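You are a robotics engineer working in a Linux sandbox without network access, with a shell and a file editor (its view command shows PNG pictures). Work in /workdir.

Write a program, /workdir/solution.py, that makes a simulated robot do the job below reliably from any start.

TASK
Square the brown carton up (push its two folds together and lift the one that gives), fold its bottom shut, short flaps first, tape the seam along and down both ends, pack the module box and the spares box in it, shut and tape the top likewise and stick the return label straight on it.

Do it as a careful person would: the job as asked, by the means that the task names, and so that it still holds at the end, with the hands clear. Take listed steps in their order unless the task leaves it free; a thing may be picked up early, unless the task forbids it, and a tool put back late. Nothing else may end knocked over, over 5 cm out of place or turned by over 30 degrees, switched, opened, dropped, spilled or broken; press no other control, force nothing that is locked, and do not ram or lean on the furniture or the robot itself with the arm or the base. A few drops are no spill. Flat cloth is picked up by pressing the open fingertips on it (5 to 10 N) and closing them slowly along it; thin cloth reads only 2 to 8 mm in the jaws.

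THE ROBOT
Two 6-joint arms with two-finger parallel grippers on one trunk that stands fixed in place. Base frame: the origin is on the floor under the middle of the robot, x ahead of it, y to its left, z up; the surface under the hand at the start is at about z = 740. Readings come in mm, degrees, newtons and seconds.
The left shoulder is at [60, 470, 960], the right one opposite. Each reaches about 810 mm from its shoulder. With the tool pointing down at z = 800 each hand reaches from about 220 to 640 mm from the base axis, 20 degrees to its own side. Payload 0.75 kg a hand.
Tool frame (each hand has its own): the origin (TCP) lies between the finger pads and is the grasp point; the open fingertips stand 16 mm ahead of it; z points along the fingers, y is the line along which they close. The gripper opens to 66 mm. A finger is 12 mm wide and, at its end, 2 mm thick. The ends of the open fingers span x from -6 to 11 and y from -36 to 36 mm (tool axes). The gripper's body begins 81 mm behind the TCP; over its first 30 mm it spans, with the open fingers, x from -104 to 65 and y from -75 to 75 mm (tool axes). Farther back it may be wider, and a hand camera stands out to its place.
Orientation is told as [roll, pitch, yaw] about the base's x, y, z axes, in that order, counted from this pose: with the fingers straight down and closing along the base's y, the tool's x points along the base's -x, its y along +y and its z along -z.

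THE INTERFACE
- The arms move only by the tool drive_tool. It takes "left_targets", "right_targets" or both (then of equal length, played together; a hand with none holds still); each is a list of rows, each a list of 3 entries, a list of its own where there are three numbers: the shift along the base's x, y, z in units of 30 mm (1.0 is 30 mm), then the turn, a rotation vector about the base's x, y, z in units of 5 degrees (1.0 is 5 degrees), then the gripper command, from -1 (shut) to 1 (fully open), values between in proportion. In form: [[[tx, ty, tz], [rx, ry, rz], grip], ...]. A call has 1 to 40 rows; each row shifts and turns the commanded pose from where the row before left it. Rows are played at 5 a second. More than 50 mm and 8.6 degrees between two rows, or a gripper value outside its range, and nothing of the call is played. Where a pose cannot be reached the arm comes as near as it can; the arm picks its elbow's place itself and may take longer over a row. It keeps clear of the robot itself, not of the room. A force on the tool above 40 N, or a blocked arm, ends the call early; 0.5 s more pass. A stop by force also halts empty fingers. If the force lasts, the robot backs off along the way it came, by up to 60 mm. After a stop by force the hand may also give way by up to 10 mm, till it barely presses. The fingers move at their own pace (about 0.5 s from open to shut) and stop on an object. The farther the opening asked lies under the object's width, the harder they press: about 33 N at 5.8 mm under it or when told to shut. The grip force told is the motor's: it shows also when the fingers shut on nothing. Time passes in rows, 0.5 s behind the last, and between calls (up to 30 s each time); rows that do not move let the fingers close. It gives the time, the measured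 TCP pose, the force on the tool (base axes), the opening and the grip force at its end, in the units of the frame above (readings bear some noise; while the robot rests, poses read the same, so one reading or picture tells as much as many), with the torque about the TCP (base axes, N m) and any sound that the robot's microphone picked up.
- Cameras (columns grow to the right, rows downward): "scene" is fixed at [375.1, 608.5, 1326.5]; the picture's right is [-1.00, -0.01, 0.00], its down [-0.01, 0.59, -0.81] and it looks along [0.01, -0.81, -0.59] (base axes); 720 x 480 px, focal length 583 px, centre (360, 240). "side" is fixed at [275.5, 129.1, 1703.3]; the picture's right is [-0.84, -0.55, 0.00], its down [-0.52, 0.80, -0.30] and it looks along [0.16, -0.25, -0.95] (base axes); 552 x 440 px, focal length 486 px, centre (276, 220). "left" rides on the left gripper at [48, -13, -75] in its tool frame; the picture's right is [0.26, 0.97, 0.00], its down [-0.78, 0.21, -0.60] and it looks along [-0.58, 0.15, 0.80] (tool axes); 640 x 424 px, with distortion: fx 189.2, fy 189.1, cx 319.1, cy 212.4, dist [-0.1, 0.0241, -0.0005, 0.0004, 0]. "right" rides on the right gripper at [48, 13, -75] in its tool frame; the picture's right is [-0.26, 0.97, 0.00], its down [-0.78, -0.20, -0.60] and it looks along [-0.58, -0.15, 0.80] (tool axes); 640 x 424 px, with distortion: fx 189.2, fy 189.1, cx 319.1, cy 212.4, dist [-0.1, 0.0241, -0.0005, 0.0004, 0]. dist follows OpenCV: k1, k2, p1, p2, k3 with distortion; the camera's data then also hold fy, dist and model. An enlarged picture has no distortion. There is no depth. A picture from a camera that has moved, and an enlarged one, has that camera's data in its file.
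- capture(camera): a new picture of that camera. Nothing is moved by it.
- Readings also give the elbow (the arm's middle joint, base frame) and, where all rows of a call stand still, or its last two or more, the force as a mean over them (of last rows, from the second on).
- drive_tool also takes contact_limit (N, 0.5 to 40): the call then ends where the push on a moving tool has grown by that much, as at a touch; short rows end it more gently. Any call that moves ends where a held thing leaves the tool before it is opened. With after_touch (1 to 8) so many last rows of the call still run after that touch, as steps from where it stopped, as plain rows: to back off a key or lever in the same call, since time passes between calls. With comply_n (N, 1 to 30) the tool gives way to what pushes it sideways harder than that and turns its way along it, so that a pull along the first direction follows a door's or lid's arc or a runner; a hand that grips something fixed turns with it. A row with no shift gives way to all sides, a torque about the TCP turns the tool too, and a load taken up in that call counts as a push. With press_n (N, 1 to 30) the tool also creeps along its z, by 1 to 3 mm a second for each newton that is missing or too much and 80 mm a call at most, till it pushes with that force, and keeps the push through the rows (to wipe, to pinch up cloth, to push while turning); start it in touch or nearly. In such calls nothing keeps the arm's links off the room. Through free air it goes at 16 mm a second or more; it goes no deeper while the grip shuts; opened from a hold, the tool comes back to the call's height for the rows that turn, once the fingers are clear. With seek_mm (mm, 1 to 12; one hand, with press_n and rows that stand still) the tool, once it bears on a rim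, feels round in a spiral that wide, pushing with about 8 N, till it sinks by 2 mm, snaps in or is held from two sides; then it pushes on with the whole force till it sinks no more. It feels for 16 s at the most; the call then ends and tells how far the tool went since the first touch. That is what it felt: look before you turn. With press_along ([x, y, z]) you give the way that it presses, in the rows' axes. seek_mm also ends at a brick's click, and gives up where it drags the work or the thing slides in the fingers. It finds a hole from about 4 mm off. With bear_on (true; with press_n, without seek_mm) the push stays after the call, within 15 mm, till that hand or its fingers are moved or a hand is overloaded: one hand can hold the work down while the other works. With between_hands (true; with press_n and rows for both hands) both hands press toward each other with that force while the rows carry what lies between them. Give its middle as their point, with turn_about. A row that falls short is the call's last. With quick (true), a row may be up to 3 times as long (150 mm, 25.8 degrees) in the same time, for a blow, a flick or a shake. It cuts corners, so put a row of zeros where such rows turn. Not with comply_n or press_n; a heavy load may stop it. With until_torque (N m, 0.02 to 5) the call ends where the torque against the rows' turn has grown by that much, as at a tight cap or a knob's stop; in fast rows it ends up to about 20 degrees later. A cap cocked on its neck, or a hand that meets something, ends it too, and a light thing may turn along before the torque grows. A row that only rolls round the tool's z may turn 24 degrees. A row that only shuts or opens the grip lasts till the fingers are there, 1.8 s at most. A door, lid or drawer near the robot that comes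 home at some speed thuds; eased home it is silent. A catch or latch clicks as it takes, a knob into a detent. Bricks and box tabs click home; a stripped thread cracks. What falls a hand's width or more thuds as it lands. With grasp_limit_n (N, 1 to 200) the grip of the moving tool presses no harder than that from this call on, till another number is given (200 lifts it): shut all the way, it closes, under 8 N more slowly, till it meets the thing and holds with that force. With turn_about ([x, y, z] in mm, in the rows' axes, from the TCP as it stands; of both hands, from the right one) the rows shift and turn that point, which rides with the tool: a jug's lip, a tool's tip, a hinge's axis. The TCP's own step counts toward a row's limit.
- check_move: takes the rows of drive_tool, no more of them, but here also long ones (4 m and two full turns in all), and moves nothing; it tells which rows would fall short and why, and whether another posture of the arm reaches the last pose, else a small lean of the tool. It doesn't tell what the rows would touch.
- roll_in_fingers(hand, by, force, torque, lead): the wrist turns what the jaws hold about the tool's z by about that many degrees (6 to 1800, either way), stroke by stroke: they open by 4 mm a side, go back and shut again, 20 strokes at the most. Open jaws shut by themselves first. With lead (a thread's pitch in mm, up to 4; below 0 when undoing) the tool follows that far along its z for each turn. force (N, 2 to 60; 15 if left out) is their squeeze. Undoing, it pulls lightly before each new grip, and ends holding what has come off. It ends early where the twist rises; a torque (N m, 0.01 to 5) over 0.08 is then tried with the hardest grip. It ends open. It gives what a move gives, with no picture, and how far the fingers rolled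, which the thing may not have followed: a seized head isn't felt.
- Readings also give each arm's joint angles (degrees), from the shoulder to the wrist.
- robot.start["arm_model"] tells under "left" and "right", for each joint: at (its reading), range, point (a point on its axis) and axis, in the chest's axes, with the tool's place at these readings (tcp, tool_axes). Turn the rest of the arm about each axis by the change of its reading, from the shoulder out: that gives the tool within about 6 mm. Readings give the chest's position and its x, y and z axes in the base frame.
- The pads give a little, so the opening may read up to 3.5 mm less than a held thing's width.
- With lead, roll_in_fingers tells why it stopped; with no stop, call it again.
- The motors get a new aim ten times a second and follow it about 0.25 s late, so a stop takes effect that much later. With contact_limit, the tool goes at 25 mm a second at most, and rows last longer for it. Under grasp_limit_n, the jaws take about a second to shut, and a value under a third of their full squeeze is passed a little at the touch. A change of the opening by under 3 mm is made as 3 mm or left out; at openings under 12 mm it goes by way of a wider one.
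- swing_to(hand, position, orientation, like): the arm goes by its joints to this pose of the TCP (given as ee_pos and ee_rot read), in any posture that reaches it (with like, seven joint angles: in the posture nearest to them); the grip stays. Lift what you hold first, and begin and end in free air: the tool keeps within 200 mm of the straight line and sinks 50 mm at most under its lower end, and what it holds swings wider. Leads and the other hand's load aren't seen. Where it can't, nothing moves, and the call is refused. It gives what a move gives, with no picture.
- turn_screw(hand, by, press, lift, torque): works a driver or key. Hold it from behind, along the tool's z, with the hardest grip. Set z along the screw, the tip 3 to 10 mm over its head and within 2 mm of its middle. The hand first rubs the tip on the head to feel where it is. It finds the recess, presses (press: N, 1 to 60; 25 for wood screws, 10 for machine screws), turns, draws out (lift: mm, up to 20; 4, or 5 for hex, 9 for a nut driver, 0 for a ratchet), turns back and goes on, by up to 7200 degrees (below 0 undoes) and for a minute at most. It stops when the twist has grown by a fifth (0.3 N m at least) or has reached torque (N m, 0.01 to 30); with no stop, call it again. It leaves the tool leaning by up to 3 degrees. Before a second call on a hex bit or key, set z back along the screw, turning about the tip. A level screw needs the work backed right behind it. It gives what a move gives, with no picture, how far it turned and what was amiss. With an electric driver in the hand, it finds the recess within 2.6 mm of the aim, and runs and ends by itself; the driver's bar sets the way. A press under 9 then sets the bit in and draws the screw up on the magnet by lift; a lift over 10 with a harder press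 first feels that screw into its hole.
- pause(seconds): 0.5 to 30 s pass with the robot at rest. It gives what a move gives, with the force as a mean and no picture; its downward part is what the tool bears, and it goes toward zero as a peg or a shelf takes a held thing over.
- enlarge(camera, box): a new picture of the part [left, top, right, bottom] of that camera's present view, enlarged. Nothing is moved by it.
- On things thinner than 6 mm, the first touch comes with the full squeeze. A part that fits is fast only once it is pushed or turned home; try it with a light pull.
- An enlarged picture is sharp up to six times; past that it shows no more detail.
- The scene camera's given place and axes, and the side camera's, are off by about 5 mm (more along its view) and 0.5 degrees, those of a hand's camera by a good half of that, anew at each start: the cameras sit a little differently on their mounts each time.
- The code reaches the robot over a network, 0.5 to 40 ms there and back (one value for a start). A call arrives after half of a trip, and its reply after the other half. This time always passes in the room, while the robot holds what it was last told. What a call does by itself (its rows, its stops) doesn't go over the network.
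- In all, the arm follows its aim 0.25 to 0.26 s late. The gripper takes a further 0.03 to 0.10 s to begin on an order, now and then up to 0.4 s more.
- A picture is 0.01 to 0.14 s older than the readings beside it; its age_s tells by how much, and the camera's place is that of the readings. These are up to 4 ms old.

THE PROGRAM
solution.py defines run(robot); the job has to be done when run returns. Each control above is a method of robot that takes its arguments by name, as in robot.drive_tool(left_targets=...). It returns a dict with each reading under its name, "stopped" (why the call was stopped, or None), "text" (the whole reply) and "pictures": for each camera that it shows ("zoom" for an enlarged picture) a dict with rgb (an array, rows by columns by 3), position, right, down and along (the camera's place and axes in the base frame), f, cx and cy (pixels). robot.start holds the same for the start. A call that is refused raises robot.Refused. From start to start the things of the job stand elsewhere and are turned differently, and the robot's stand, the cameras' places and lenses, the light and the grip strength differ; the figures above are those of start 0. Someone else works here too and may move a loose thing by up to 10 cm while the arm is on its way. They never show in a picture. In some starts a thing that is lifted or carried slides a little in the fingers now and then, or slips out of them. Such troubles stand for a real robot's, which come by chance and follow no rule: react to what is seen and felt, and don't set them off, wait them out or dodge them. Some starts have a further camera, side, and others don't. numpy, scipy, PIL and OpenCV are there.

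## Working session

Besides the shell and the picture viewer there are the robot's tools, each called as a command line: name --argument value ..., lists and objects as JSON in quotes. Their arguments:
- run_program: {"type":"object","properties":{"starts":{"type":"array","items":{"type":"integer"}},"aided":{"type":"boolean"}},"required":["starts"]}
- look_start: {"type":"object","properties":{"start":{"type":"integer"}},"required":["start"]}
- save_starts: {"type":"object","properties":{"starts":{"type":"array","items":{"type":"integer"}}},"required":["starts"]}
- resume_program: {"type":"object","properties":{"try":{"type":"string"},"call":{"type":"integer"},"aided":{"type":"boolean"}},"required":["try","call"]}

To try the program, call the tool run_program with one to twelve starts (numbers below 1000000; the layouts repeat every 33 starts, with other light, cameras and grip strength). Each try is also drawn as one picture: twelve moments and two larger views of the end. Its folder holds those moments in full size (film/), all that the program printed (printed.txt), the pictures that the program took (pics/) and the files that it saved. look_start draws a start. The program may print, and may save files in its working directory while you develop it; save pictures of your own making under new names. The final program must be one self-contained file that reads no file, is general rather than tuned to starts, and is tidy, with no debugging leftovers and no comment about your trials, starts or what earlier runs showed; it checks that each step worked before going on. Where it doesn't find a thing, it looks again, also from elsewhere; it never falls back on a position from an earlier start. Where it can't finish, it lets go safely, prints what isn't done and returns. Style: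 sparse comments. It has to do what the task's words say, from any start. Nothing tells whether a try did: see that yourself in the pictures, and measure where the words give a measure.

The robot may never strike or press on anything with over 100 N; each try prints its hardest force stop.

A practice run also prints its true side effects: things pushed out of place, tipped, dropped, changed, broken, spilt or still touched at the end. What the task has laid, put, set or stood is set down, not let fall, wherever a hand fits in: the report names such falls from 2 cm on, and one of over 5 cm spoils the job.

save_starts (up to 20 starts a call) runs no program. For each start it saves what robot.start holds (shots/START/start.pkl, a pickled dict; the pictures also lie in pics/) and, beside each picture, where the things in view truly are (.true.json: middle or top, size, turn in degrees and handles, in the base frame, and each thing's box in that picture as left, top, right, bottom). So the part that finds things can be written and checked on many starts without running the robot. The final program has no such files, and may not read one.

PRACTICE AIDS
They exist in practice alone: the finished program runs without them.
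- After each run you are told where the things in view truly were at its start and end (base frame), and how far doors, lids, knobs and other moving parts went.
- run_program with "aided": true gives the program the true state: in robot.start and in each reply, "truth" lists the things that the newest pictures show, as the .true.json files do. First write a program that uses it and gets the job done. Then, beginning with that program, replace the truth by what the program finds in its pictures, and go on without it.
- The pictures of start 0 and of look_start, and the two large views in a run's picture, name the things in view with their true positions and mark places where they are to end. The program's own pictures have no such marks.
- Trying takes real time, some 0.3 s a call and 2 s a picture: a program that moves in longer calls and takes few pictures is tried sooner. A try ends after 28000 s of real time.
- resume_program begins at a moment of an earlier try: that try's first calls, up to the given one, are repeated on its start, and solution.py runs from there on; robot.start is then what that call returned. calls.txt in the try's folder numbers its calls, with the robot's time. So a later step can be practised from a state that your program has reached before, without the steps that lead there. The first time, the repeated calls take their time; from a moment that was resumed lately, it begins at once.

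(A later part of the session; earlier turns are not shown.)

```bash
cd /workdir; cat src/ways.py; cat src/hook.py
```

```text
# ---------------------------------------------------------------- the ways of the hands

def bearing(h, p): return np.degrees(np.arctan2(*(A(p)[:2] - SHOULDER[h][:2])[::-1]))
def spare(ways): return min(ease(h, way)[0] for h, way in ways.items())


def easiest(h, ways, enough=12, room=None, avoid=None):
    """The first way with enough to spare in the joints, and to the room and the points to avoid; or else the best."""
    best = -999, None
    for way in ways:
        score = ease(h, way)[0]
        if room and score > best[0]:
            score = min(score, room(hand_cloud(way)).min() - 5)
        if avoid is not None and score > max(best[0], 0):
            score = min(score, gap(avoid, swept(h, way)) / 4)
        best = max(best, (score, way), key=lambda pair: pair[0])
        if best[0] > enough:
            break
    return best[1]


def dragging(C0, C1, room, high=0):
    """Two fingertips press the carton flat and slide it from C0 to C1. They turn with it, or swivel where room is short."""
    shares, ways = np.linspace(0, 1, 7), {}
    path = [blend(C0, C1, s) for s in shares]

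    def way(h, p, aside, tilt, roll=0, swivel=turn_between(C0, C1)[2]):
        head = bearing(h, at(path[3], p)) + aside
        poses = [tool(at(C, p), head + (s - 0.5) * swivel, tilt, roll) for C, s in zip(path, shares)]
        return [up(poses[0], 70 + high), *poses, up(poses[-1], 60 + high)]

    for h, points in (('left', ([-45, -20, 12], [-45, 35, 12], [-82, -95, 11])), ('right', ([175, 0, 13], [175, 70, 12]))):
        ways[h] = easiest(h, (way(h, p, aside, tilt) for p in points for aside in (0, 25, -25) for tilt in (15, 30, 42)), 24, room)
    swivels = (way('left', [-82, y, 11], 5, tilt, 45, swivel) for y in (-70, -35) for tilt in (30, 50) for swivel in (-25, -65))
    ways['left'] = easiest('left', [ways['left'], *swivels], 7, room)
    return ways


OVERBEND = 135  # folded card springs back, so the walls are taken well past square


def at_left_fold(C, x, z, tilt=45): return C @ tool([x, -25, z], 0, tilt, 90)
def at_right_fold(C, x, z, tilt=26): return C @ tool([x, -25, z], 180, tilt, -90)
def right_fold(a): return A([100 + 140 * cd(a), 0, 3.5 + 140 * sd(a)])
def closing(C, a): return C[:3, :3] @ unit([-100, 0, 3.5] - right_fold(a))


def lifting(C, a):
    """The fingertips in the groove of the right fold, with the walls at the angle a."""
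    x, _, z = right_fold(a) + 2 * A([cd(a / 2), 0, sd(a / 2)])
    return at_right_fold(C, x, z, np.interp(a, [0, 40, 80, 120], [26, 50, 50, 35]))


def arc(C, a0, a1): return [lifting(C, a) for a in np.linspace(a0, a1, int(abs(a1 - a0) / 5) + 2)[1:]]


def squaring(C):
    left = (-120, 90), (-110, 0), (-100, 0), (-115, 8), (-125, 40, 40), (-210, 190, 30)
    return {'left': [at_left_fold(C, *p) for p in left],
            'right': [at_right_fold(C, 262, 90), at_right_fold(C, 250, 0), *(lifting(C, a) for a in (0, 40, 80, 120, OVERBEND))]}


def landing(station):
    """Where the tube is stood: at the station, or nearer if its far wall would be out of reach there."""
    far = norm((at(place(station), [0, 72, 0]) - SHOULDER['right'])[:2])
    return station - np.interp(far, [543, 598], [0, 1]) * A([70, 0, 44])


def standing(tube, station):
    """The right hand pinches the upper wall of the lying tube and stands the tube on end; also the tube's poses."""
    M, E, a = tube.middle(), up(place(landing(station)), 120), tube.x[3]
    tipped = M @ tf([0, -73, -120], rx(-8)) @ tf([0, 73, 120])
    path = [up(blend(tipped, E, s), np.interp(s, [0, 0.3, 0.7, 1], [20, 55, 45, 15])) for s in np.linspace(0, 1, 11)] + [E]

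    def pinch(depth, askew=0):
        return tf([70 * cd(a), 70 * sd(a) + 1.75, 120], rx(-askew)) @ tf([0, askew, 16 - depth], DOWN)

    way = [up(M @ pinch(-20, 18), 60), M @ pinch(-12, 18), M @ pinch(50, 18)] + [T @ pinch(88) for T in [tipped, *path, up(E, 105)]]
    return easiest('right', ([T @ tf(R=rz(roll)) for T in way] for roll in (0, 180))), path


def lookouts(h, p):
    """Poses from which that hand's camera sees p, from its own side."""
    return ([eye(p, far, bearing(h, p) + SIGN[h] * aside, tilt)]
            for far in (330, 400, 470) for tilt in (40, 50, 30, 60) for aside in (0, 15, -15, 30, -30))


DIAGONAL = unit([89.4, -59.4, 0])


def fork(M, h, tilt, out=0.0):
    """Open fingers astride one of the two upright edges on the carton's DIAGONAL."""
    head = 45 + 90 * SIGN[h]
    return M @ tool(SIGN[h] * A([103.5, -73.5, 0]) + (33 - out - 6 * abs(cd(tilt))) * rz(head)[:, 0], head, tilt, 180)


def flipping(x0, x1, sense):
    """Both hands turn the carton over about its diagonal, from the place x0 to x1; also the carton's poses."""
    swerve = wrap(x1[2] - x0[2] + 67.2, 180)

    def pose(s, z):
        x = A(x0[:2]) + s * (A(x1[:2]) - x0[:2])
        return tf([*x, BENCH + z], rz(x0[2] + s * swerve) @ rv(sense * 180 * s * DIAGONAL)), 90 - 35 * cd(180 * s)

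    over = [pose(s, np.interp(s, [0, 0.15, 0.7, 1], [167, 220, 220, 160])) for s in np.linspace(0, 1, 19)]
    path = [pose(0, 97), pose(0, 147), *over, pose(1, 90), pose(1, 70)]
    first, last = path[0][0], path[-1][0]
    return {h: [up(fork(first, h, 55, 45), 60), fork(first, h, 55, 35)] + [fork(M, h, tilt) for M, tilt in path]
            + [fork(last, h, 125, 35), up(fork(last, h, 125, 35), 100)] for h in HANDS}, [M for M, _ in path]


def on_flap(U, side, a, x, tilt=0, roll=0, r=45):
    """Fingers astride a long flap that is folded in by a."""
    return U @ tf([0, 71.75 * side, 0], rx(side * a)) @ tool([x, 0, r], 0, tilt, roll)


def creasing(U, a):
    """The left hand pinches its long flap by the end, clear of the other one, and bends it in from the angle a."""
    def way(tilt, end):
        angles = *np.linspace(a, max(a, 42), 7), *np.linspace(max(a, 42), end, 4)[1:]
        poses = [on_flap(U, 1, b, -78, tilt, 0, 39) for b in angles]
        return [up(back(poses[0], 60), 10), *poses]

    return easiest('left', (way(*grip) for grip in ((64, 56), (70, 57), (58, 53), (48, 47))), 8)


def sliding(tube, station, h):
    """That hand takes a long flap, from above or by its end if the flaps lean in, and draws the carton to the station."""
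    U, V = tube.rim(), tube.rim([*station, 90])
    path = [U] + [up(blend(U, V, s), 3) for s in np.linspace(0, 1, 7)] + [V]
    x, tilts = (0, (0, -15, 15, -30, 30)) if max(tube.x[[4, 6]]) < 35 else (78, (-62, -50, -70))
    grips = (on_flap(np.eye(4), side, tube.x[5 + side], SIGN[h] * x, SIGN[h] * tilt, roll)
             for side in (-SIGN[h], SIGN[h]) for tilt in tilts for roll in (0, 180))
    return {h: easiest(h, ([back(U @ G, 60)] + [T @ G for T in path] for G in grips))}


def bending(tube, walls, flaps):
    """Each hand pinches a long flap; they bring the walls and these flaps to the given angles."""
    def way(side, *grip):
        angles = np.linspace(tube.x[[3, 5 + side]], [walls, flaps], 7)
        poses = [on_flap(tube.rim() @ tf(70 * side * A([cd(a), sd(a) - 1, 0])), side, b, *grip) for a, b in angles]
        return [back(poses[0], 60), *poses]

    left = easiest('left', (way(1, x, tilt, 0, 52) for x, tilt in ((-50, 35), (-50, 45), (-40, 25))), 8)
    return {'left': left, 'right': easiest('right', (way(-1, 25, tilt, roll) for tilt in (-15, -30, -22) for roll in (0, 180)), 8)}


def over_flap(a, r):
    """How far inward and up from its crease a fingertip lies on a flap that is folded in by a."""
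    return r * sd(a) - 3.5 * cd(a), r * cd(a) + 3.5 * sd(a)


def short_left(U, a):
    """The fingers are a little open, so that a pad bears on the flap; their backs would slip."""
    i, z = over_flap(a, np.interp(a, [60, 105], [55, 38]))
    return U @ tool([i - 103.75, -32, z - 4], 0, np.interp(a, [0, 90], [36, 48]), 90) @ tf([0, -11, 0])


def short_right(U, a):
    i, z = over_flap(a, 55)
    return U @ tf([68.75 - i, -3, z + 12], axes(-EZ, -EX))


def on_both_short(U): return U @ tf([0, -10, -4], axes(-EZ, -EX))
def on_both_long(U): return U @ tool([-55, 0, 5], 0, 40)


def long_flap(U, h, side, a):
    i, z = over_flap(a, np.interp(a, [20, 90], [57, 45]))
    y = side * (71.75 + np.interp(a, [-30, 0, 30], [18, 7, 2]) - i)
    return U @ (tool([-60, y, z], -30, 45) if h == 'left' else tool([10, y, z], 150, 25, 180))


def carrying(thing, P, Q, high, turn, tilt):
    """Take a box at P from above and set it down at Q."""
    G = tf(R=rz(turn)) @ tool([-15 + 1.3 * tilt, 0, thing.size[2] - 16], 0, tilt)
    return [up(P @ G, 75), up(P @ G, 28), P @ G, up(P @ G, BENCH + high - P[2, 3]), up(Q @ G, BENCH + high - Q[2, 3]), Q @ G]


def drawing(h, thing, Q, room):
    """The fingertips press on the box's lid and slide it to Q."""
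    P = thing.pose()
    tools = (tool([x * thing.size[0], 0, thing.size[2]], head, tilt) for x in (0, -0.25, 0.25) for tilt in (20, 40) for head in range(0, 360, 30))
    return easiest(h, ([back(P @ T, 70), back(P @ T, 15), P @ T, Q @ T, back(Q @ T, 70)] for T in tools), 12, room)


def gun_grip(askew=0, pitch=43, roll=180):
    """At the usual pitch the handle's end bears on the palm, so that the gun cannot swing down."""
    return tf([-44, -17, 26], rz(askew) @ ry(-pitch) @ rz(roll) @ DOWN)


def reaching_gun(G):
    grips = [G @ gun_grip(askew) for askew in (0, 3, -3, 6, -6)]
    return easiest('right', ([up(T, 55) @ tf(R=ry(pitch)), up(T, 28), T] for pitch in (8, 0) for T in grips), 4.5)


def shoving_gun(G0, G1, room):
    """Fingers from above slide the gun from G0 to G1."""
    grips = (gun_grip(0, pitch, roll) for pitch in (0, 8, -8) for roll in (180, 0))
    return easiest('right', ([up(G0 @ T, 55), up(G0 @ T, 28), G0 @ T, G1 @ T, up(G1 @ T, 60)] for T in grips), 8, room)


def rolling(U, x, z, lean):
    """The gun's pose with its roller at x, z in the plane of the seam."""
    R = rz(180) @ ry(-lean) @ np.column_stack([-EZ, -EX, EY])
    return U @ tf([x, 0, z], R) @ tf(-ROLLER - [0, 0, 29])


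def taping(U, grip):
    poses = (150, -8, 27), (116, -40, 37), (114, 22, 30), (0, 14, 0), (-112, 14, -48), (-116, -48, -62), (-140, -48, -58), (-140, 50, -25)
    return [rolling(U, *p) @ inv(grip) for p in poses]


def in_tape_reach(tube):
    """With something to spare, as the carton turns a little while its flaps are folded."""
    return all(ease('right', taping(tube.rim() @ tf(R=rz(turn)), inv(gun_grip())))[0] > 1 for turn in (-4, 4))


def on_label(P, y, z, hold, tilt=68): return P @ tool([0, y, z], 90 + hold[0], tilt, hold[1])
def over_label(Q, y, z): return Q @ tool([0, y, z], -90, 25)
def label_place(U): return U @ tf([0, -33, 1.75], rz(-90))


def label_grip(hold):
    """The label's pose in the tool's frame; it droops from the fingertips."""
    return inv(on_label(np.eye(4), 0, 0, hold, 90)) @ tf(R=rx(-10)) @ tf([0, 35, 0])


def peeling(P, hold):
    return [on_label(P, y, z, hold) for y, z in ((-100, 60), (-70, 8), (-35, 0), (-36, 12), (-45, 50), (-100, 110))]


def laying(Q, hold):
    """The label's far edge is set down first, and the label is lowered about it."""
    way = [on_label(Q, 50 - 85 * cd(a), 85 * sd(a) + 1, hold, 62 + a / 5) for a in (30, 25, 20, 15, 10, 6)]
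    return [up(way[0], 52), *way]


def label_hold(P, Q):
    """How the left hand best takes the label from P to Q: how far askew, and which finger on top."""
    def score(hold):
        (a, flipped), (b, still) = ease('left', peeling(P, hold)), ease('left', laying(Q, hold))
        return min(a, b, 8) + 4 * (flipped == still)

    return max([(askew, roll) for askew in (0, -10, 10, -20, 20) for roll in (90, -90)], key=score)


# ======== development hooks
import pickle, time, traceback, base64, zlib, copy, io
np.set_printoptions(suppress=True, linewidth=200)
class Dev:
    n = 0; log = []; now = {}; out = None; states = {}; STATE = None; override = (); last = 99; pics = 0; tries = 3; first = 0; instead = None; watch = (); shots = []; quiet = False
def say(*a):
    if Dev.out is None: Dev.out = open('log.txt', 'w')
    t = ' '.join(map(str, a)).replace('. ', ' ').replace('.]', ']').replace('[ ', '[')
    while '  ' in t: t = t.replace('  ', ' ')
    print(f'[{Dev.n}]', t.replace('[ ', '['), file=Dev.out, flush=True)
_call = Arms.call
def call(self, name, **k):
    Dev.n += 1
    r = _call(self, name, **k)
    Dev.reply = r
    if name == 'capture': Dev.shots.append((Dev.n, k['camera']))
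    if name == 'capture': Dev.now.update({t['name']: t for t in r.get('truth', [])})
    if name in ('drive_tool', 'swing_to'):
        Dev.now = {}
        hs = [h for h in HANDS if h + '_targets' in k or k.get('hand') == h]
        extra = [f'{a}: {b}'[:150] for a, b in r.items() if not any(w in a for w in ('_ee_', 'contact_force', 'moment', 'gripper_width', 'grip_force', 'joint', 'elbow', 'chest', 'text', 'clock', 'truth', 'pictures', 'mean force', 'so far', 'stopped in')) and b is not None]
        if 'out of reach' in r['text']: extra.append(r['text'][r['text'].index('out of reach'):][:160].replace('\n', ' '))
        fr = [f for f in traceback.extract_stack() if f.name not in ('call', 'go', 'move', 'enter', 'travel', 'hop', 'settle', 'approach', 'stand_by', 'find', 'feel')][-1]
        say(f'{fr.name[:6]}:{fr.lineno}', 'hop' if name == 'swing_to' else '', ' | '.join(f"{h[0]} {tip(self.arm[h].pose()).round()} e{self.arm[h].miss().round()} {norm(turn_between(self.arm[h].goal, self.arm[h].pose())):.0f}d F{A(r[h + '_contact_force']).round()} w{r[h + '_gripper_width']}" for h in hs), *extra)
        if fr.name in Dev.watch and not Dev.now:
            Dev.n += 1; Dev.shots.append((Dev.n, 'scene')); t = true_carton({t['name']: t for t in _call(self, 'capture', camera='scene')['truth']})
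            if t: say('   true', t[0][:3, 3].round(), f'yaw{yaw_of(t[0]):.0f} rise{np.degrees(np.arcsin(t[0][2, 0])):.0f} a{t[1]:.0f}', *(f'{k}{v[1]:.0f}' for k, v in t[2].items() if abs(v[1]) > 3))
    return r
Arms.call = call
_look = Arms.look
def look(self, h):
    v = _look(self, h); v.n = Dev.n; return v
Arms.look = look
NAMES = {'brown carton': 'fw', **{f'brown carton {n} wall': n[0] + 'w' for n in ('left', 'right', 'back')},
         **{f'brown carton {n} {e} flap': n[0] + e[0] for n in ('left', 'right', 'back', 'front') for e in ('top', 'bottom')}}
def true_carton(now):
    t = {NAMES[n]: v for n, v in now.items() if n in NAMES}
    if len(t) < 3: return None
    a = ([t[n]['now'] for n in ('lw', 'rw') if n in t] + [180 - t[n]['now'] for n in ('bw',) if n in t] + [90])[0]
    c = [A([-100, 0, 3.5]), A([100, 0, 3.5])]; c += [c[1] + 140 * A([cd(a), 0, sd(a)]), c[0] + 140 * A([cd(a), 0, sd(a)])]
    M, hinge = {}, {}
    for i, n in enumerate('frbl'):
        p, q = c[i], c[(i + 1) % 4]; u = unit(q - p); m = np.cross(u, EY); H = 44 if i % 2 else 48
        W = tf((p + q) / 2 - 1.75 * m - (c[0] + c[2]) / 2, np.column_stack([u, EY, m])); M[n + 'w'] = W[:3, 3]
        for e, s in (('b', -1), ('t', 1)):
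            hinge[n + e] = at(W, [0, s * H, 0])
            if n + e in t: M[n + e] = at(W @ tf([0, s * H, 0], rx(s * t[n + e]['now'])), [0, s * 36, 0])
    P, Q = A([M[n] for n in t]), A([t[n]['centre'] for n in t], float)
    R = Rotation.align_vectors(Q - Q.mean(0), P - P.mean(0))[0].as_matrix(); B = tf(Q.mean(0) - R @ P.mean(0), R)
    return B, a, {n: (at(B, p), t[n]['now'] if n in t else np.nan) for n, p in hinge.items()}
def true_x(thing, now):
    if thing.name == 'carton':
        r = true_carton(now)
        if r is None: return None, ''
        B, a, flaps = r; state = getattr(thing, 'state', 'flat')
        if state in ('flat', 'lying'):
            C = B @ tf([-70 * cd(a), 0, -3.5 - 70 * sd(a)]); x = A([*C[:2, 3], yaw_of(C), a, 0, 0, 0, 0])
            return x[:len(thing.x)], f'z{C[2, 3]:.0f} a{a:.0f} up{B[2, 2]:.2f}'
        x = A([*B[:2, 3], thing.x[2] + wrap(yaw_of(B) - thing.x[2], 180), a if B[2, 1] < 0 else 180 - a, 0, 0, 0, 0]); U = place(x, B[2, 3] + 46)
        for i, p in enumerate(([0, -72, 0], [102, 0, 0], [0, 72, 0], [-102, 0, 0])): x[4 + i] = min(flaps.values(), key=lambda f: norm(f[0] - at(U, p)))[1]
        return x, f'z{B[2, 3]:.0f} up{B[2, 1]:.3f}'
    g = now.get({'tape gun': 'blue tape gun', 'label feeder': 'return label', 'label': 'return label'}.get(thing.name, thing.name))
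    if g is None: return None, ''
    return A([*g['centre'][:2], thing.x[2] + wrap(g['yaw'] - thing.x[2], thing.period)]), f"z{g['centre'][2]:.0f} t{g['tilt']}"
def light(views):
    out = []
    for v in views:
        w = copy.copy(v); w.rgb = w.sorted = None; w.camera = copy.deepcopy(v.camera); out.append(w)
    return out
_locate = Watcher.locate
def locate(self, thing, views, within=130):
    e = dict(n=Dev.n, thing=copy.deepcopy(thing), others=copy.deepcopy(self.things(thing)), views=light(views), now=dict(Dev.now))
    ok = _locate(self, thing, views, within); x, note = true_x(thing, Dev.now); e.update(true=x, got=thing.x.copy()); Dev.log.append(e)
    if ok or not Dev.quiet: say('SEE', thing.name, getattr(thing, 'state', ''), thing.x.round(), f'm{thing.match:.2f} s{thing.score:.0f}', '' if ok else 'LOST', *(('err', (thing.x - x).round(), note) if x is not None else ()))
    if x is not None and (getattr(thing, 'state', thing.name) in Dev.override): thing.x = np.where(np.isnan(x), thing.x, x); return True
    return ok
Watcher.locate = locate
_likeliest = Watcher.likeliest
def likeliest(self, views, variants, within=130):
    if len(variants) == 1: return _likeliest(self, views, variants, within)
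    global say
    keep, said = say, []
    say = lambda *a: said.append(a)
    try: t = _likeliest(self, views, variants, within)
    finally: say = keep
    say(*said[variants.index(t) if t else 0], 'of', [int(v.score) for v in variants]); return t
Watcher.likeliest = likeliest
_in_hand = Watcher.in_hand
def in_hand(self, h, thing, grip, *cameras):
    G = _in_hand(self, h, thing, grip, *cameras); D = G @ inv(grip); g = Dev.now.get({'tape gun': 'blue tape gun'}.get(thing.name, thing.name)); T = self.arm[h].pose() @ G
    note = ''
    if g and 'gun' in thing.name: note = f"err centre {((at(T, [0, 0, 29]) - g['centre']) @ T[:3, :3]).round()} handle {((at(T, [-93, -16, 29]) - g['handles'][0]) @ T[:3, :3]).round()}"
    elif thing.name == 'label':
        g = Dev.now.get('return label'); note = g and f"err {(T[:3, 3] - g['centre']).round()} yaw {wrap(yaw_of(T) - g['yaw'], 180):.0f} tilt {np.degrees(np.arccos(T[2, 2])):.0f} vs {g['tilt']}"
    elif g: note = f"err {(at(T, [0, 0, thing.size[2] / 2]) - g['centre']).round()} yaw {wrap(yaw_of(T) - g['yaw'], 180):.0f} tilt {g['tilt']}"
    say('HELD', thing.name, f'm{thing.match:.2f}', D[:3, 3].round(1), vr(D[:3, :3]).round(1), note); return G
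Watcher.in_hand = in_hand
class Loader(pickle.Unpickler):
    def find_class(self, module, name): return globals()[name] if name in ('Arm', 'Camera', 'Thing', 'Tube', 'View', 'Held') else super().find_class(module, name)
class Saver(pickle.Pickler):
    def reducer_override(self, o):
        if type(o).__name__ in ('Arm', 'Camera', 'Thing', 'Tube', 'View', 'Held'):
            import types
            return types.SimpleNamespace, (), {**{k: v for k, v in o.__dict__.items() if k != 'reply'}, 'cls': type(o).__name__}
        return NotImplemented
def freeze(o):
    f = io.BytesIO(); Saver(f).dump(o); return f.getvalue()
def thaw(data):
    import types
    memo = {}
    def fix(o):
        if isinstance(o, types.SimpleNamespace):
            if id(o) not in memo:
                n = memo[id(o)] = object.__new__(globals()[o.cls]); n.__dict__.update({k: fix(v) for k, v in o.__dict__.items() if k != 'cls'})
            return memo[id(o)]
        if isinstance(o, dict): return {k: fix(v) for k, v in o.items()}
        return type(o)(map(fix, o)) if isinstance(o, (list, tuple)) else o
    keep = pickle.loads(data); return fix(keep)
def keep(job): Dev.states[Dev.n] = freeze((Dev.n, Dev.i, {k: v for k, v in job.__dict__.items() if k not in ('robot', 'reply')}))
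def marked(name):
    f = getattr(Job, name)
    def g(self, *a, **k):
        if Dev.n not in Dev.states: keep(self)
        say('MARK', name); return f(self, *a, **k)
    setattr(Job, name, g)
for _name in ('touch_folds', 'fold_short_flaps', 'tape', 'let_go'): marked(_name)
def run(robot):
    job = Job(robot)
    if Dev.STATE:
        Dev.n, Dev.first, d = thaw(zlib.decompress(base64.b64decode(Dev.STATE))); job.__dict__.update(d)
        for arm in job.arm.values(): arm.reply = robot.start
    try:
        for i, (what, step) in list(enumerate(job.steps()))[Dev.first:Dev.last + 1]:
            Dev.i = i; keep(job); say('STEP', i, what)
            if i == Dev.first and Dev.instead: step = lambda: Dev.instead(job)
            for job.attempt in range(Dev.tries):
                try:
                    if job.attempt: job.let_go()
                    if job.attempt and i: job.review()
                    step(); break
                except Trouble as why:
                    where = ' '.join(f'{f.name}:{f.lineno}' for f in traceback.extract_tb(why.__traceback__)[1:])
                    print(f'[{Dev.n}] {i} {str(why)[:110]}'); say('TROUBLE', str(why)[:100], where); job.looks()
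            else:
                with suppress(Trouble): job.let_go()
                print('Not done', i); return
    except Exception: say('CRASH', traceback.format_exc()); raise
    finally: open('log.pkl', 'wb').write(freeze((Dev.log, Dev.states, Dev.shots)))
def only_tape(job):
    job.tape(); job.carton = Tube(job.carton.state, job.carton.x, 90, [90] * 4, taped=True); job.find(job.carton)
def watch_tape(job):
    seen = {}
    ih = job.in_hand
    def in_hand(*a): seen['g'] = g = ih(*a); return g
    job.in_hand = in_hand; go = job.go; U = job.carton.rim()
    def g(*a, **k):
        go(*a, **k)
        if 'g' not in seen or traceback.extract_stack()[-2].name not in ('tape', 'roll_on_end'): return
        now = {}
        for c in ('scene', 'left', 'right'): Dev.n += 1; Dev.shots.append((Dev.n, c)); now.update({t['name']: t for t in _call(job, 'capture', camera=c)['truth']})
        t, c = now.get('blue tape gun'), true_carton(now); T = job.right.pose() @ seen['g']
        if t and c:
            p, q = at(inv(U), t['centre']), at(inv(U), t['handles'][0]); p0, q0 = at(inv(U) @ T, [0, 0, 29]), at(inv(U) @ T, [-93, -16, 29])
            ang = lambda d: np.degrees(np.arctan2(d[2], d[0])); da = wrap(ang(q - p) - ang(q0 - p0)); r0 = at(inv(U) @ T, ROLLER + [0, 0, 29]); r = p + ry(-da) @ (r0 - p0); C = at(inv(U), c[0][:3, 3])
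            say('    roller believed', r0.round(), 'true', (r - C * [1, 1, 0]).round(), f'dlean {da:.1f} carton', C.round(), f'yaw {wrap(yaw_of(c[0]) - yaw_of(U), 180):.0f}')
    job.go = g
    say('WHOLE', job.tape()); job.go = go
    job.go(left=up(job.left.goal, 15), fl=SLACK, step=5); job.go(left=back(up(job.left.goal, 15), 70)); job.put_back(); job.review()
def try_wall(job):
    self = job; U = self.carton.rim(); ex = U[:3, 0]
    grip = self.in_hand('right', self.gun, inv(gun_grip()))
    def T(*p): return rolling(U, *p) @ inv(grip)
    self.enter(right=taping(U, grip))
    for f, lean, yaw, z0 in Dev.cases:
        try:
            def W(*p): return U @ tf([116, 0, 0], rz(yaw)) @ tf([-116, 0, 0]) @ inv(U) @ T(*p)
            self.go(right=T(150, 0, 25), hold=1)
            grip = self.in_hand('right', self.gun, grip, 'left', 'scene'); self.right.point = at(grip, ROLLER + [0, 0, 29])
            self.go(right=W(132, z0, lean)); self.settle('right'); self.go(right=W(115, z0, lean), step=5); h = [self.listen()]
            self.go(fr=-f * ex, fl=0.7 * f * ex - 14 * EZ, rows=4, hold=1); h.append(self.listen())
            for z in (-26, -15, -4): self.go(right=W(115, z, lean), step=6); h.append(self.listen())
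            self.go(right=W(114, 22, lean - 5), fr=SLACK, fl=-14 * EZ, step=4); h.append(self.listen())
            self.go(right=T(170, 30, 25), step=15); h.append(self.listen())
            say('CASE', f, lean, yaw, z0, h)
        except Trouble as why: say('CASE', f, lean, yaw, why)
_ends = Job.ends_taped
def ends_taped(self):
    r = _ends(self); say('ENDS', r); return r
Job.ends_taped = ends_taped
def rest_of_seal(job):
    def once(): del job.fold_long_flaps, job.take_gun
    if not job.attempt: job.fold_long_flaps, job.take_gun = (lambda: None), once
    job.seal()
def try_far(job):
    roll = job.roll_on_end
    def tape(inward, *poses):
        if inward @ job.carton.rim()[:3, 0] > 0: return roll(inward, *poses) if False else far(inward, *poses)
        return roll(inward, *poses)
    def far(inward, a, b):
        def tape():
            for s in (0, 0.3, 0.55, 0.78, 1):
                job.go(right=blend(a, b, s), fr=8 * inward, fl=-0.7 * 8 * inward - 16 * EZ, rows=2 if s else 3, step=6, hold=1)
        tape(); return True
    job.roll_on_end = tape
    watch_tape(job)
```

```bash
cd /workdir; cat src/arm.py src/know.py
```

```text
# ---------------------------------------------------------------- moving the arms

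HOME = {h: tool([400, -330 * SIGN[h], 990], 0) for h in HANDS}


class Arm:
    """One arm. `goal` is where the tool should truly be, `aim` is what the motors were told for that."""

    def __init__(self, side, reply):
        self.side, self.reply = side, reply
        self.camera, self.offset, self.foot = Camera(side), np.zeros(6), np.eye(4)
        self.bias, self.trim, self.way = np.zeros(6), np.zeros(6), np.zeros(6)
        self.push, self.point, self.load = np.zeros(3), TIP, (0, np.zeros(3))
        self.grip, self.adrift, self.outline = 1.0, False, OUTLINE
        self.q = self.joints()
        self.goal = self.pose()
        self.aim = tf(self.goal[:3, 3] + [1, 0, 7.5], DOWN)

    def read(self):
        R = Rotation.from_euler('xyz', self.reply[self.side + '_ee_rot'], degrees=True).as_matrix()
        return tf(self.reply[self.side + '_ee_pos'], R @ DOWN)

    def joints(self):
        rough = np.delete(A(self.reply[self.side + '_joint angles'], float), 2)
        q = follow(self.side, self.read(), rough)
        return q if q is not None and np.abs(q - rough).max() < 0.5 else rough

    def reach(self, q): return self.foot @ fk(self.side, q)
    def pose(self): return self.reach(self.joints() + self.offset)
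    def width(self): return self.reply[self.side + '_gripper_width']
    def force(self): return self.reply[self.side + '_contact_force']
    def gripping(self): return self.width() > 33 * (1 + self.grip) + 1
    def miss(self): return tip(self.pose()) - tip(self.goal)

    def bear(self, weight=0.0, points=np.zeros((0, 3))):
        """Allow for a held thing, given by points in the tool's frame."""
        self.load, self.outline = (weight, points.sum(0) / max(len(points), 1)), np.vstack([OUTLINE, points])

    def angles(self, T, near=None):
        q = follow(self.side, inv(self.foot) @ T, self.q if near is None else near)
        if q is None:
            raise Trouble(f'the {self.side} arm does not reach that far')
        return q

    def calibrate(self):
        self.q = self.q + self.camera.error[:6] - self.offset
        self.offset, self.foot = self.camera.error[:6].copy(), foot(self.side, self.camera.error)
        self.goal = self.reach(self.q)

    def aim_for(self, q):
        ahead = lead(self.side, q, self.push, self.point, self.load) + FRICTION * self.way + self.bias + self.trim
        return fk(self.side, q - self.offset + ahead)

    def vet(self, way):
        q = self.q
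        for T in way:
            q, last = self.angles(T, q), q
            if min((q - LIMITS[0]).min(), (LIMITS[1] - q).min()) < 0 or np.abs(q - last).max() > 45:
                raise Trouble(f'the {self.side} arm is at the end of a joint')

    def advance(self, T, push):
        q = self.angles(T)
        self.way = np.clip(self.way + (q - self.q) / 0.2, -1, 1)
        self.q, self.goal, self.push = q, T, push
        return self.aim_for(q)

    def relax(self):
        """Take the place where the tool is for its goal."""
        self.q = self.joints() + self.offset
        self.goal, self.push, self.way, self.trim = self.pose(), np.zeros(3), np.zeros(6), np.zeros(6)

    def restart(self):
        """Carry on from where a stopped call has left the arm."""
        self.relax()
        self.aim, self.adrift = self.aim_for(self.q), True

    def correct(self, gain):
        """Learn from the miss at rest in free air; returns what is left of it, joint by joint."""
        e = self.angles(self.goal) - self.angles(self.pose())
        if self.adrift:
            self.aim, self.adrift = fk(self.side, self.angles(self.foot @ self.aim) - e), False
            return 0 * e
        if abs(self.q[4]) > 20:
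            self.bias += gain * np.clip(e, -1, 1)
        return e


class Arms:
    def __init__(self, robot):
        self.robot, self.scene, self.heard = robot, Camera('scene'), ''
        self.arm = {h: Arm(h, robot.start) for h in HANDS}
        self.left, self.right = self.arm['left'], self.arm['right']

    def call(self, name, **args):
        try:
            reply = getattr(self.robot, name)(**args)
        except self.robot.Refused as why:
            raise Trouble(f'{name} was refused: {why}')
        if 'left_ee_pos' in reply:
            self.left.reply = self.right.reply = reply
        self.heard += str(reply.get('heard') or '')
        return reply

    def go(self, left=None, right=None, gl=None, gr=None, fl=None, fr=None, step=30.0, turn=6.0, rows=1, hold=0, **more):
        """Move through the poses given for each hand, with grips gl, gr, while the pushes change to fl, fr."""
        ways, pushes = {}, {}
        for arm, way, grip, push in zip((self.left, self.right), (left, right), (gl, gr), (fl, fr)):
            if way is not None or grip is not None or push is not None:
                ways[arm] = [arm.goal] + (way if isinstance(way, list) else [arm.goal if way is None else way])
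                pushes[arm] = arm.push, arm.push if push is None else A(push, float)
                arm.grip = arm.grip if grip is None else grip
        poses = []
        for i in range(max(map(len, ways.values())) - 1):
            legs = {arm: (way[min(i, len(way) - 1)], way[min(i + 1, len(way) - 1)]) for arm, way in ways.items()}
            n = max(max(rows, norm(b[:3, 3] - a[:3, 3]) / step, norm(turn_between(a, b)) / turn) for a, b in legs.values())
            n = int(np.ceil(n - 1e-6))
            poses += [{arm: blend(a, b, (j + 1) / n) for arm, (a, b) in legs.items()} for j in range(n)]
        steps = [{arm: (T, pushes[arm][0] + (pushes[arm][1] - pushes[arm][0]) * (i + 1) / len(poses))
                  for arm, T in row.items()} for i, row in enumerate(poses)]
        for arm in ways:
            arm.vet([row[arm] for row in poses])
        played = [r for row in steps + steps[-1:] * hold for r in self.rows(row)]
        for i in range(0, len(played), 40):
            targets = {arm.side + '_targets': [row[arm] for row in played[i:i + 40]] for arm in ways}
            self.check(self.call('drive_tool', **targets, **more), ways)

    @staticmethod
    def rows(row):
        """A stretched arm goes slowly, as the drag in its joints reads as a great force."""
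        moves, n = {}, 1
        for arm, (T, push) in row.items():
            q, aim = arm.q, arm.advance(T, push)
            d, r = aim[:3, 3] - arm.aim[:3, 3], turn_between(arm.aim, aim)
            haste = np.abs(arm.q - q)[:3].max() / np.interp(q[2], [50, 85], [1.5, 6])
            moves[arm], arm.aim, n = (d, r), aim, max(n, int(max(norm(d) / 49, norm(r) / 8.4, haste)) + 1)
        return [{arm: [(d / 30 / n).tolist(), (r / 5 / n).tolist(), float(arm.grip)] for arm, (d, r) in moves.items()}] * n

    def check(self, reply, arms):
        if reply['stopped']:
            self.left.restart()
            self.right.restart()
            raise Trouble(reply['stopped'])
        if 'out of reach' in reply['text']:
            far = max(norm(arm.miss()) for arm in arms) > 12
            for arm in arms:
                arm.restart()
            if far:
                raise Trouble('an arm fell short of its goal')
        for arm in arms:
            arm.q = follow(arm.side, inv(arm.foot) @ arm.goal, arm.joints() + arm.offset)

    def move(self, h, way=None, grip=None, push=None, **more):
        self.go(**{h: way, 'g' + h[0]: grip, 'f' + h[0]: push}, **more)

    def hop(self, arm, q):
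        """A short move by the joints, for where the wrist passes its singular posture."""
        arm.way = np.zeros(6)
        T = arm.aim_for(q)
        angles = Rotation.from_matrix(T[:3, :3] @ DOWN).as_euler('xyz', degrees=True)
        reply = self.call('swing_to', hand=arm.side, position=T[:3, 3].tolist(), orientation=angles.tolist(),
                          like=np.insert(q - arm.offset, 2, 0).tolist())
        arm.aim, arm.goal, arm.q = T, arm.reach(q), q
        self.check(reply, [arm])

    def route(self, h, way, floor):
        """Joint angles over all things, or above `floor`, to the start of the way, in the wrist posture that suits all of it."""
        arm = self.arm[h]
        way = [inv(arm.foot) @ T for T in way]
        spare, flip = ease(h, way)
        if spare < 1:
            raise Trouble(f'the {h} arm cannot get there')
        return swing(h, arm.q, ik(h, way[0], flip), self.room().floor if floor is None else lambda P: floor, arm.outline)

    def apart(self, **paths):
        """The gap between what the arms sweep on these routes; an arm without one stands still."""
        return gap(*(arm_cloud(h, [*paths[h][::2], paths[h][-1]] if h in paths else [arm.q], arm.outline) for h, arm in self.arm.items()))

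    def enter(self, floor=None, **ways):
        """Go to the start of each hand's way: together, one after the other, or with one hand making way first."""
        paths = {h: self.route(h, way, floor) for h, way in ways.items()}
        if len(paths) > 1 and self.apart(**paths) < 40:
            ends = {h: Q[-1:] for h, Q in paths.items()}
            gaps = {h: min(self.apart(**{h: paths[h]}), self.apart(**{**paths, h: ends[h]})) for h in HANDS}
            h = max(HANDS, key=gaps.get)
            if gaps[h] < min(35, self.apart() - 5, self.apart(**ends) - 5):
                home = {h: self.route(h, [HOME[h]], None) for h in HANDS}
                h = max(HANDS, key=lambda h: self.apart(**{h: home[h]}))
                self.travel({h: home[h]})
                h, floor = other(h), None
            for h in (h, other(h)):
                self.travel({h: self.route(h, ways[h], floor)})
        else:
            self.travel(paths)

    def travel(self, paths):
        rest = {}
        for h, Q in paths.items():
            arm = self.arm[h]
            arm.trim = np.zeros(6)
            if Q[0, 4] * Q[-1, 4] < 0 or np.abs(Q[:, 4]).min() < 4:
                near = np.flatnonzero(np.abs(Q[:, 4]) < 10)
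                i, j = near[0], min(near[-1] + 1, len(Q) - 1)
                if i:
                    self.move(h, [arm.reach(q) for q in Q[:i]])
                self.hop(arm, Q[j])
                Q = Q[j:]
            rest[h] = [arm.reach(q) for q in Q]
        self.go(**rest, hold=1)
        for h in paths:
            self.arm[h].correct(0.15)

    def settle(self, *hands, within=1.2):
        """Trim the aim till the hands rest on their goals."""
        for _ in range(3):
            off = [arm for arm in map(self.arm.get, hands)
                   if max(norm(arm.miss()), norm(turn_between(arm.goal, arm.pose()))) > within]
            if not off:
                return
            for arm in off:
                e = np.clip(arm.correct(0), -3, 3)
                turning = np.abs(e) > 0.12
                arm.trim += e * np.where(turning & (e * arm.way < 0), 0.5, 1)
                arm.way = np.where(turning, np.sign(e), arm.way)
            self.go(**{arm.side: arm.goal for arm in off}, hold=1)

    def feel(self, h):
        """Lower the fingertips till they bear on something; returns their height there."""
        arm = self.arm[h]
        free, friction = arm.miss()[2], arm.force()[2]
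        for _ in range(12 if free < 10 else 0):
            self.move(h, up(arm.goal, -1.5), hold=1)
            if arm.miss()[2] > free + (1.6 if arm.force()[2] > friction + 3 else 3):
                return tip(arm.pose())[2]
        raise Trouble(f'the {h} hand does not find the bench')

    def listen(self):
        """The sounds since the last time of listening."""
        heard, self.heard = self.heard, ''
        return heard

    def look(self, h):
        picture, arm = self.call('capture', camera=h)['pictures'][h], self.arm.get(h)
        return View(picture, arm.camera, arm.joints(), arm.read()) if arm else View(picture, self.scene)


# ---------------------------------------------------------------- keeping track of things

SURVEY = [(((400, 220), 400, -10, 10, 0), ((380, -200), 400, 20, 10, 0)),
          (((400, 120), 400, -40, 25, 80), ((400, -170), 400, 80, 30, 50)),
          (((420, 100), 400, -10, 30, -70), ((400, -170), 380, 100, 35, -70)),
          (((400, -80), 400, -90, 30, -90), ((460, -480), 360, 0, 8, 0)),
          (((400, -120), 400, -80, 35, 0), ((450, -450), 380, -10, 25, 90)),
          (((400, -80), 380, -100, 40, 110), ((400, -300), 400, 100, 30, 150)),
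          (((350, 20), 330, -50, 5, 90), ((400, -350), 380, 60, 35, 0))]


class Watcher(Arms):
    def __init__(self, robot):
        super().__init__(robot)
        self.carton, self.gun, self.feeder = flat_carton(), tape_gun(), label_feeder()
        self.boxes = [box('module box', 'pink', (160, 52, 30)), box('spares box', 'green', (95, 50, 32))]
        self.away, self.attempt = [], 0

    def things(self, *without):
        gone = [t.name for t in (*without, *self.away)]
        return [t for t in (self.carton, *self.boxes, self.gun, self.feeder) if t.name not in gone]

    def room(self, *without): return Room(self.unknown, self.things(*without))
    def looks(self): return [self.look(camera) for camera in (*HANDS, 'scene')]

    def tour(self, floor=None, higher=0):
        views = []
        for i, pair in enumerate(SURVEY):
            self.enter(floor, **{h: [eye([*p, BENCH + higher], *r)] for h, (p, *r) in zip(HANDS, pair)})
            views += self.looks() if i in (1, 3) else [self.look(h) for h in HANDS]
        return views

    def survey(self):
        """Find all things, and from them what is amiss in the arms and cameras."""
        cameras, things = [self.left.camera, self.right.camera, self.scene], self.things()
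        for higher in (0, 50):
            views = self.tour(920, higher)
            for camera in cameras:
                camera.balance([v.rgb for v in views if v.camera is camera])
            align(views, things[:4])
            for thing in things:
                thing.x, thing.match = spot(views, thing)
            if min(t.match for t in things) > 0.35:
                fit(views, things, cameras)
                if min(t.match for t in things) > 0.5:
                    break
        else:
            raise Trouble(f'the {min(things, key=lambda t: t.match).name} is not to be seen')
        for arm in self.arm.values():
            arm.calibrate()
        self.front, self.unknown = heights(views, things)
        self.station = plan_station(self.room(self.carton, *self.boxes), self.front)

    def locate(self, thing, views, within=130):
        """Fit the thing to these views, from its last place and else from where it is spotted; tells if it was seen."""
        old, results = thing.x, []
        for afresh in (False, True):
            if afresh:
                x, share = spot(views, thing, old, within)
                if share < 0.35:
                    break
                thing.x = np.r_[x[:2], old[2] + wrap(x[2] - old[2], thing.period), old[3:]]
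            fit(views, [thing], others=self.things(thing))
            results.append((thing.support * thing.match, thing.match, thing.x))
            if thing.match > 0.8:
                break
        thing.score, thing.match, x = max(results, key=lambda r: r[0])
        thing.x = x if thing.match > 0.5 else old
        return thing.match > 0.5

    def likeliest(self, views, variants, within=130):
        """The variant of a thing that fits best, if any does; the first is the one expected."""
        found = [t for t in variants if self.locate(t, views, within)]
        return max(found, key=lambda t: t.score * (1.1 if t is variants[0] else 1), default=None)

    def lookout(self, h, thing, avoid=None):
        return easiest(h, lookouts(h, thing.faces(thing.x).mean((0, 1))), 12 + 3 * self.attempt, self.room(), avoid)

    def stand_by(self, h, thing, way=()):
        """Bring that hand where it sees the thing and leaves the other one free to go its way."""
        busy = self.arm[other(h)]
        self.enter(**{h: self.lookout(h, thing, swept(busy.side, way or [busy.goal], busy.outline))})

    def find(self, thing, *variants):
        """Look for a thing from both sides, and else everywhere; returns the variant of it that fits best."""
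        h = HANDS[int(thing.x[1] > 0)]
        first = self.lookout(h, thing)
        self.enter(**{h: first, other(h): self.lookout(other(h), thing, swept(h, first))})
        for within in (250, 999):
            found = self.likeliest(self.looks() if within < 999 else self.tour(higher=70), [thing, *variants], within)
            if found:
                return found
        raise Trouble(f'the {thing.name} is not to be seen')

    def review(self):
        """See which state the carton is in."""
        seen = self.find(self.carton, *variants(self.carton))
        self.carton = flat_carton(seen.x[:3]) if seen.state == 'lying' and seen.x[3] < 7 else seen

    def confirm(self, thing):
        """A last look before the hand touches the thing."""
        old = thing.x
        if self.locate(thing, self.looks()) and norm(thing.x[:3] - old[:3]) > 10:
            raise Trouble(f'the {thing.name} has moved')
        thing.x = old

    def approach(self, thing, plan, idle=None):
        """Go to the start of the ways that plan() gives, and from there plan again with a new look at the thing."""
        ways = plan()
        for i in range(4):
            x, taken = thing.x, dict(ways)
            if idle:
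                busy = self.arm[other(idle)]
                taken[idle] = self.lookout(idle, thing, swept(busy.side, ways[busy.side], busy.outline))
            self.enter(**taken)
            if not self.locate(thing, self.looks()):
                self.find(thing)
            elif norm(thing.x[:3] - x[:3]) < 2 * i:
                thing.x = x
                return ways
            ways = plan()
            if all(norm(way[0][:3, 3] - self.arm[h].goal[:3, 3]) < 25 and norm(turn_between(way[0], self.arm[h].goal)) < 14
                   for h, way in ways.items()):
                self.enter(0, **ways)
                return ways
        raise Trouble(f'the {thing.name} does not stay in one place')

    def in_hand(self, h, thing, grip, *cameras):
        """The thing's pose in the tool's frame, from the expected one."""
        views = [self.look(camera) for camera in (h, *cameras)]
        guesses = [Held(thing, views[0].hand(), grip, pitch) for pitch in (0, -9, 9)]
        for held in guesses:
            fit(views, [held], others=self.things())
        held = max(guesses, key=lambda t: t.support * t.match * (1.1 if t is guesses[0] else 1))
        thing.match = held.match
        return inv(held.hand) @ held.pose() if held.match > 0.5 else grip
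```

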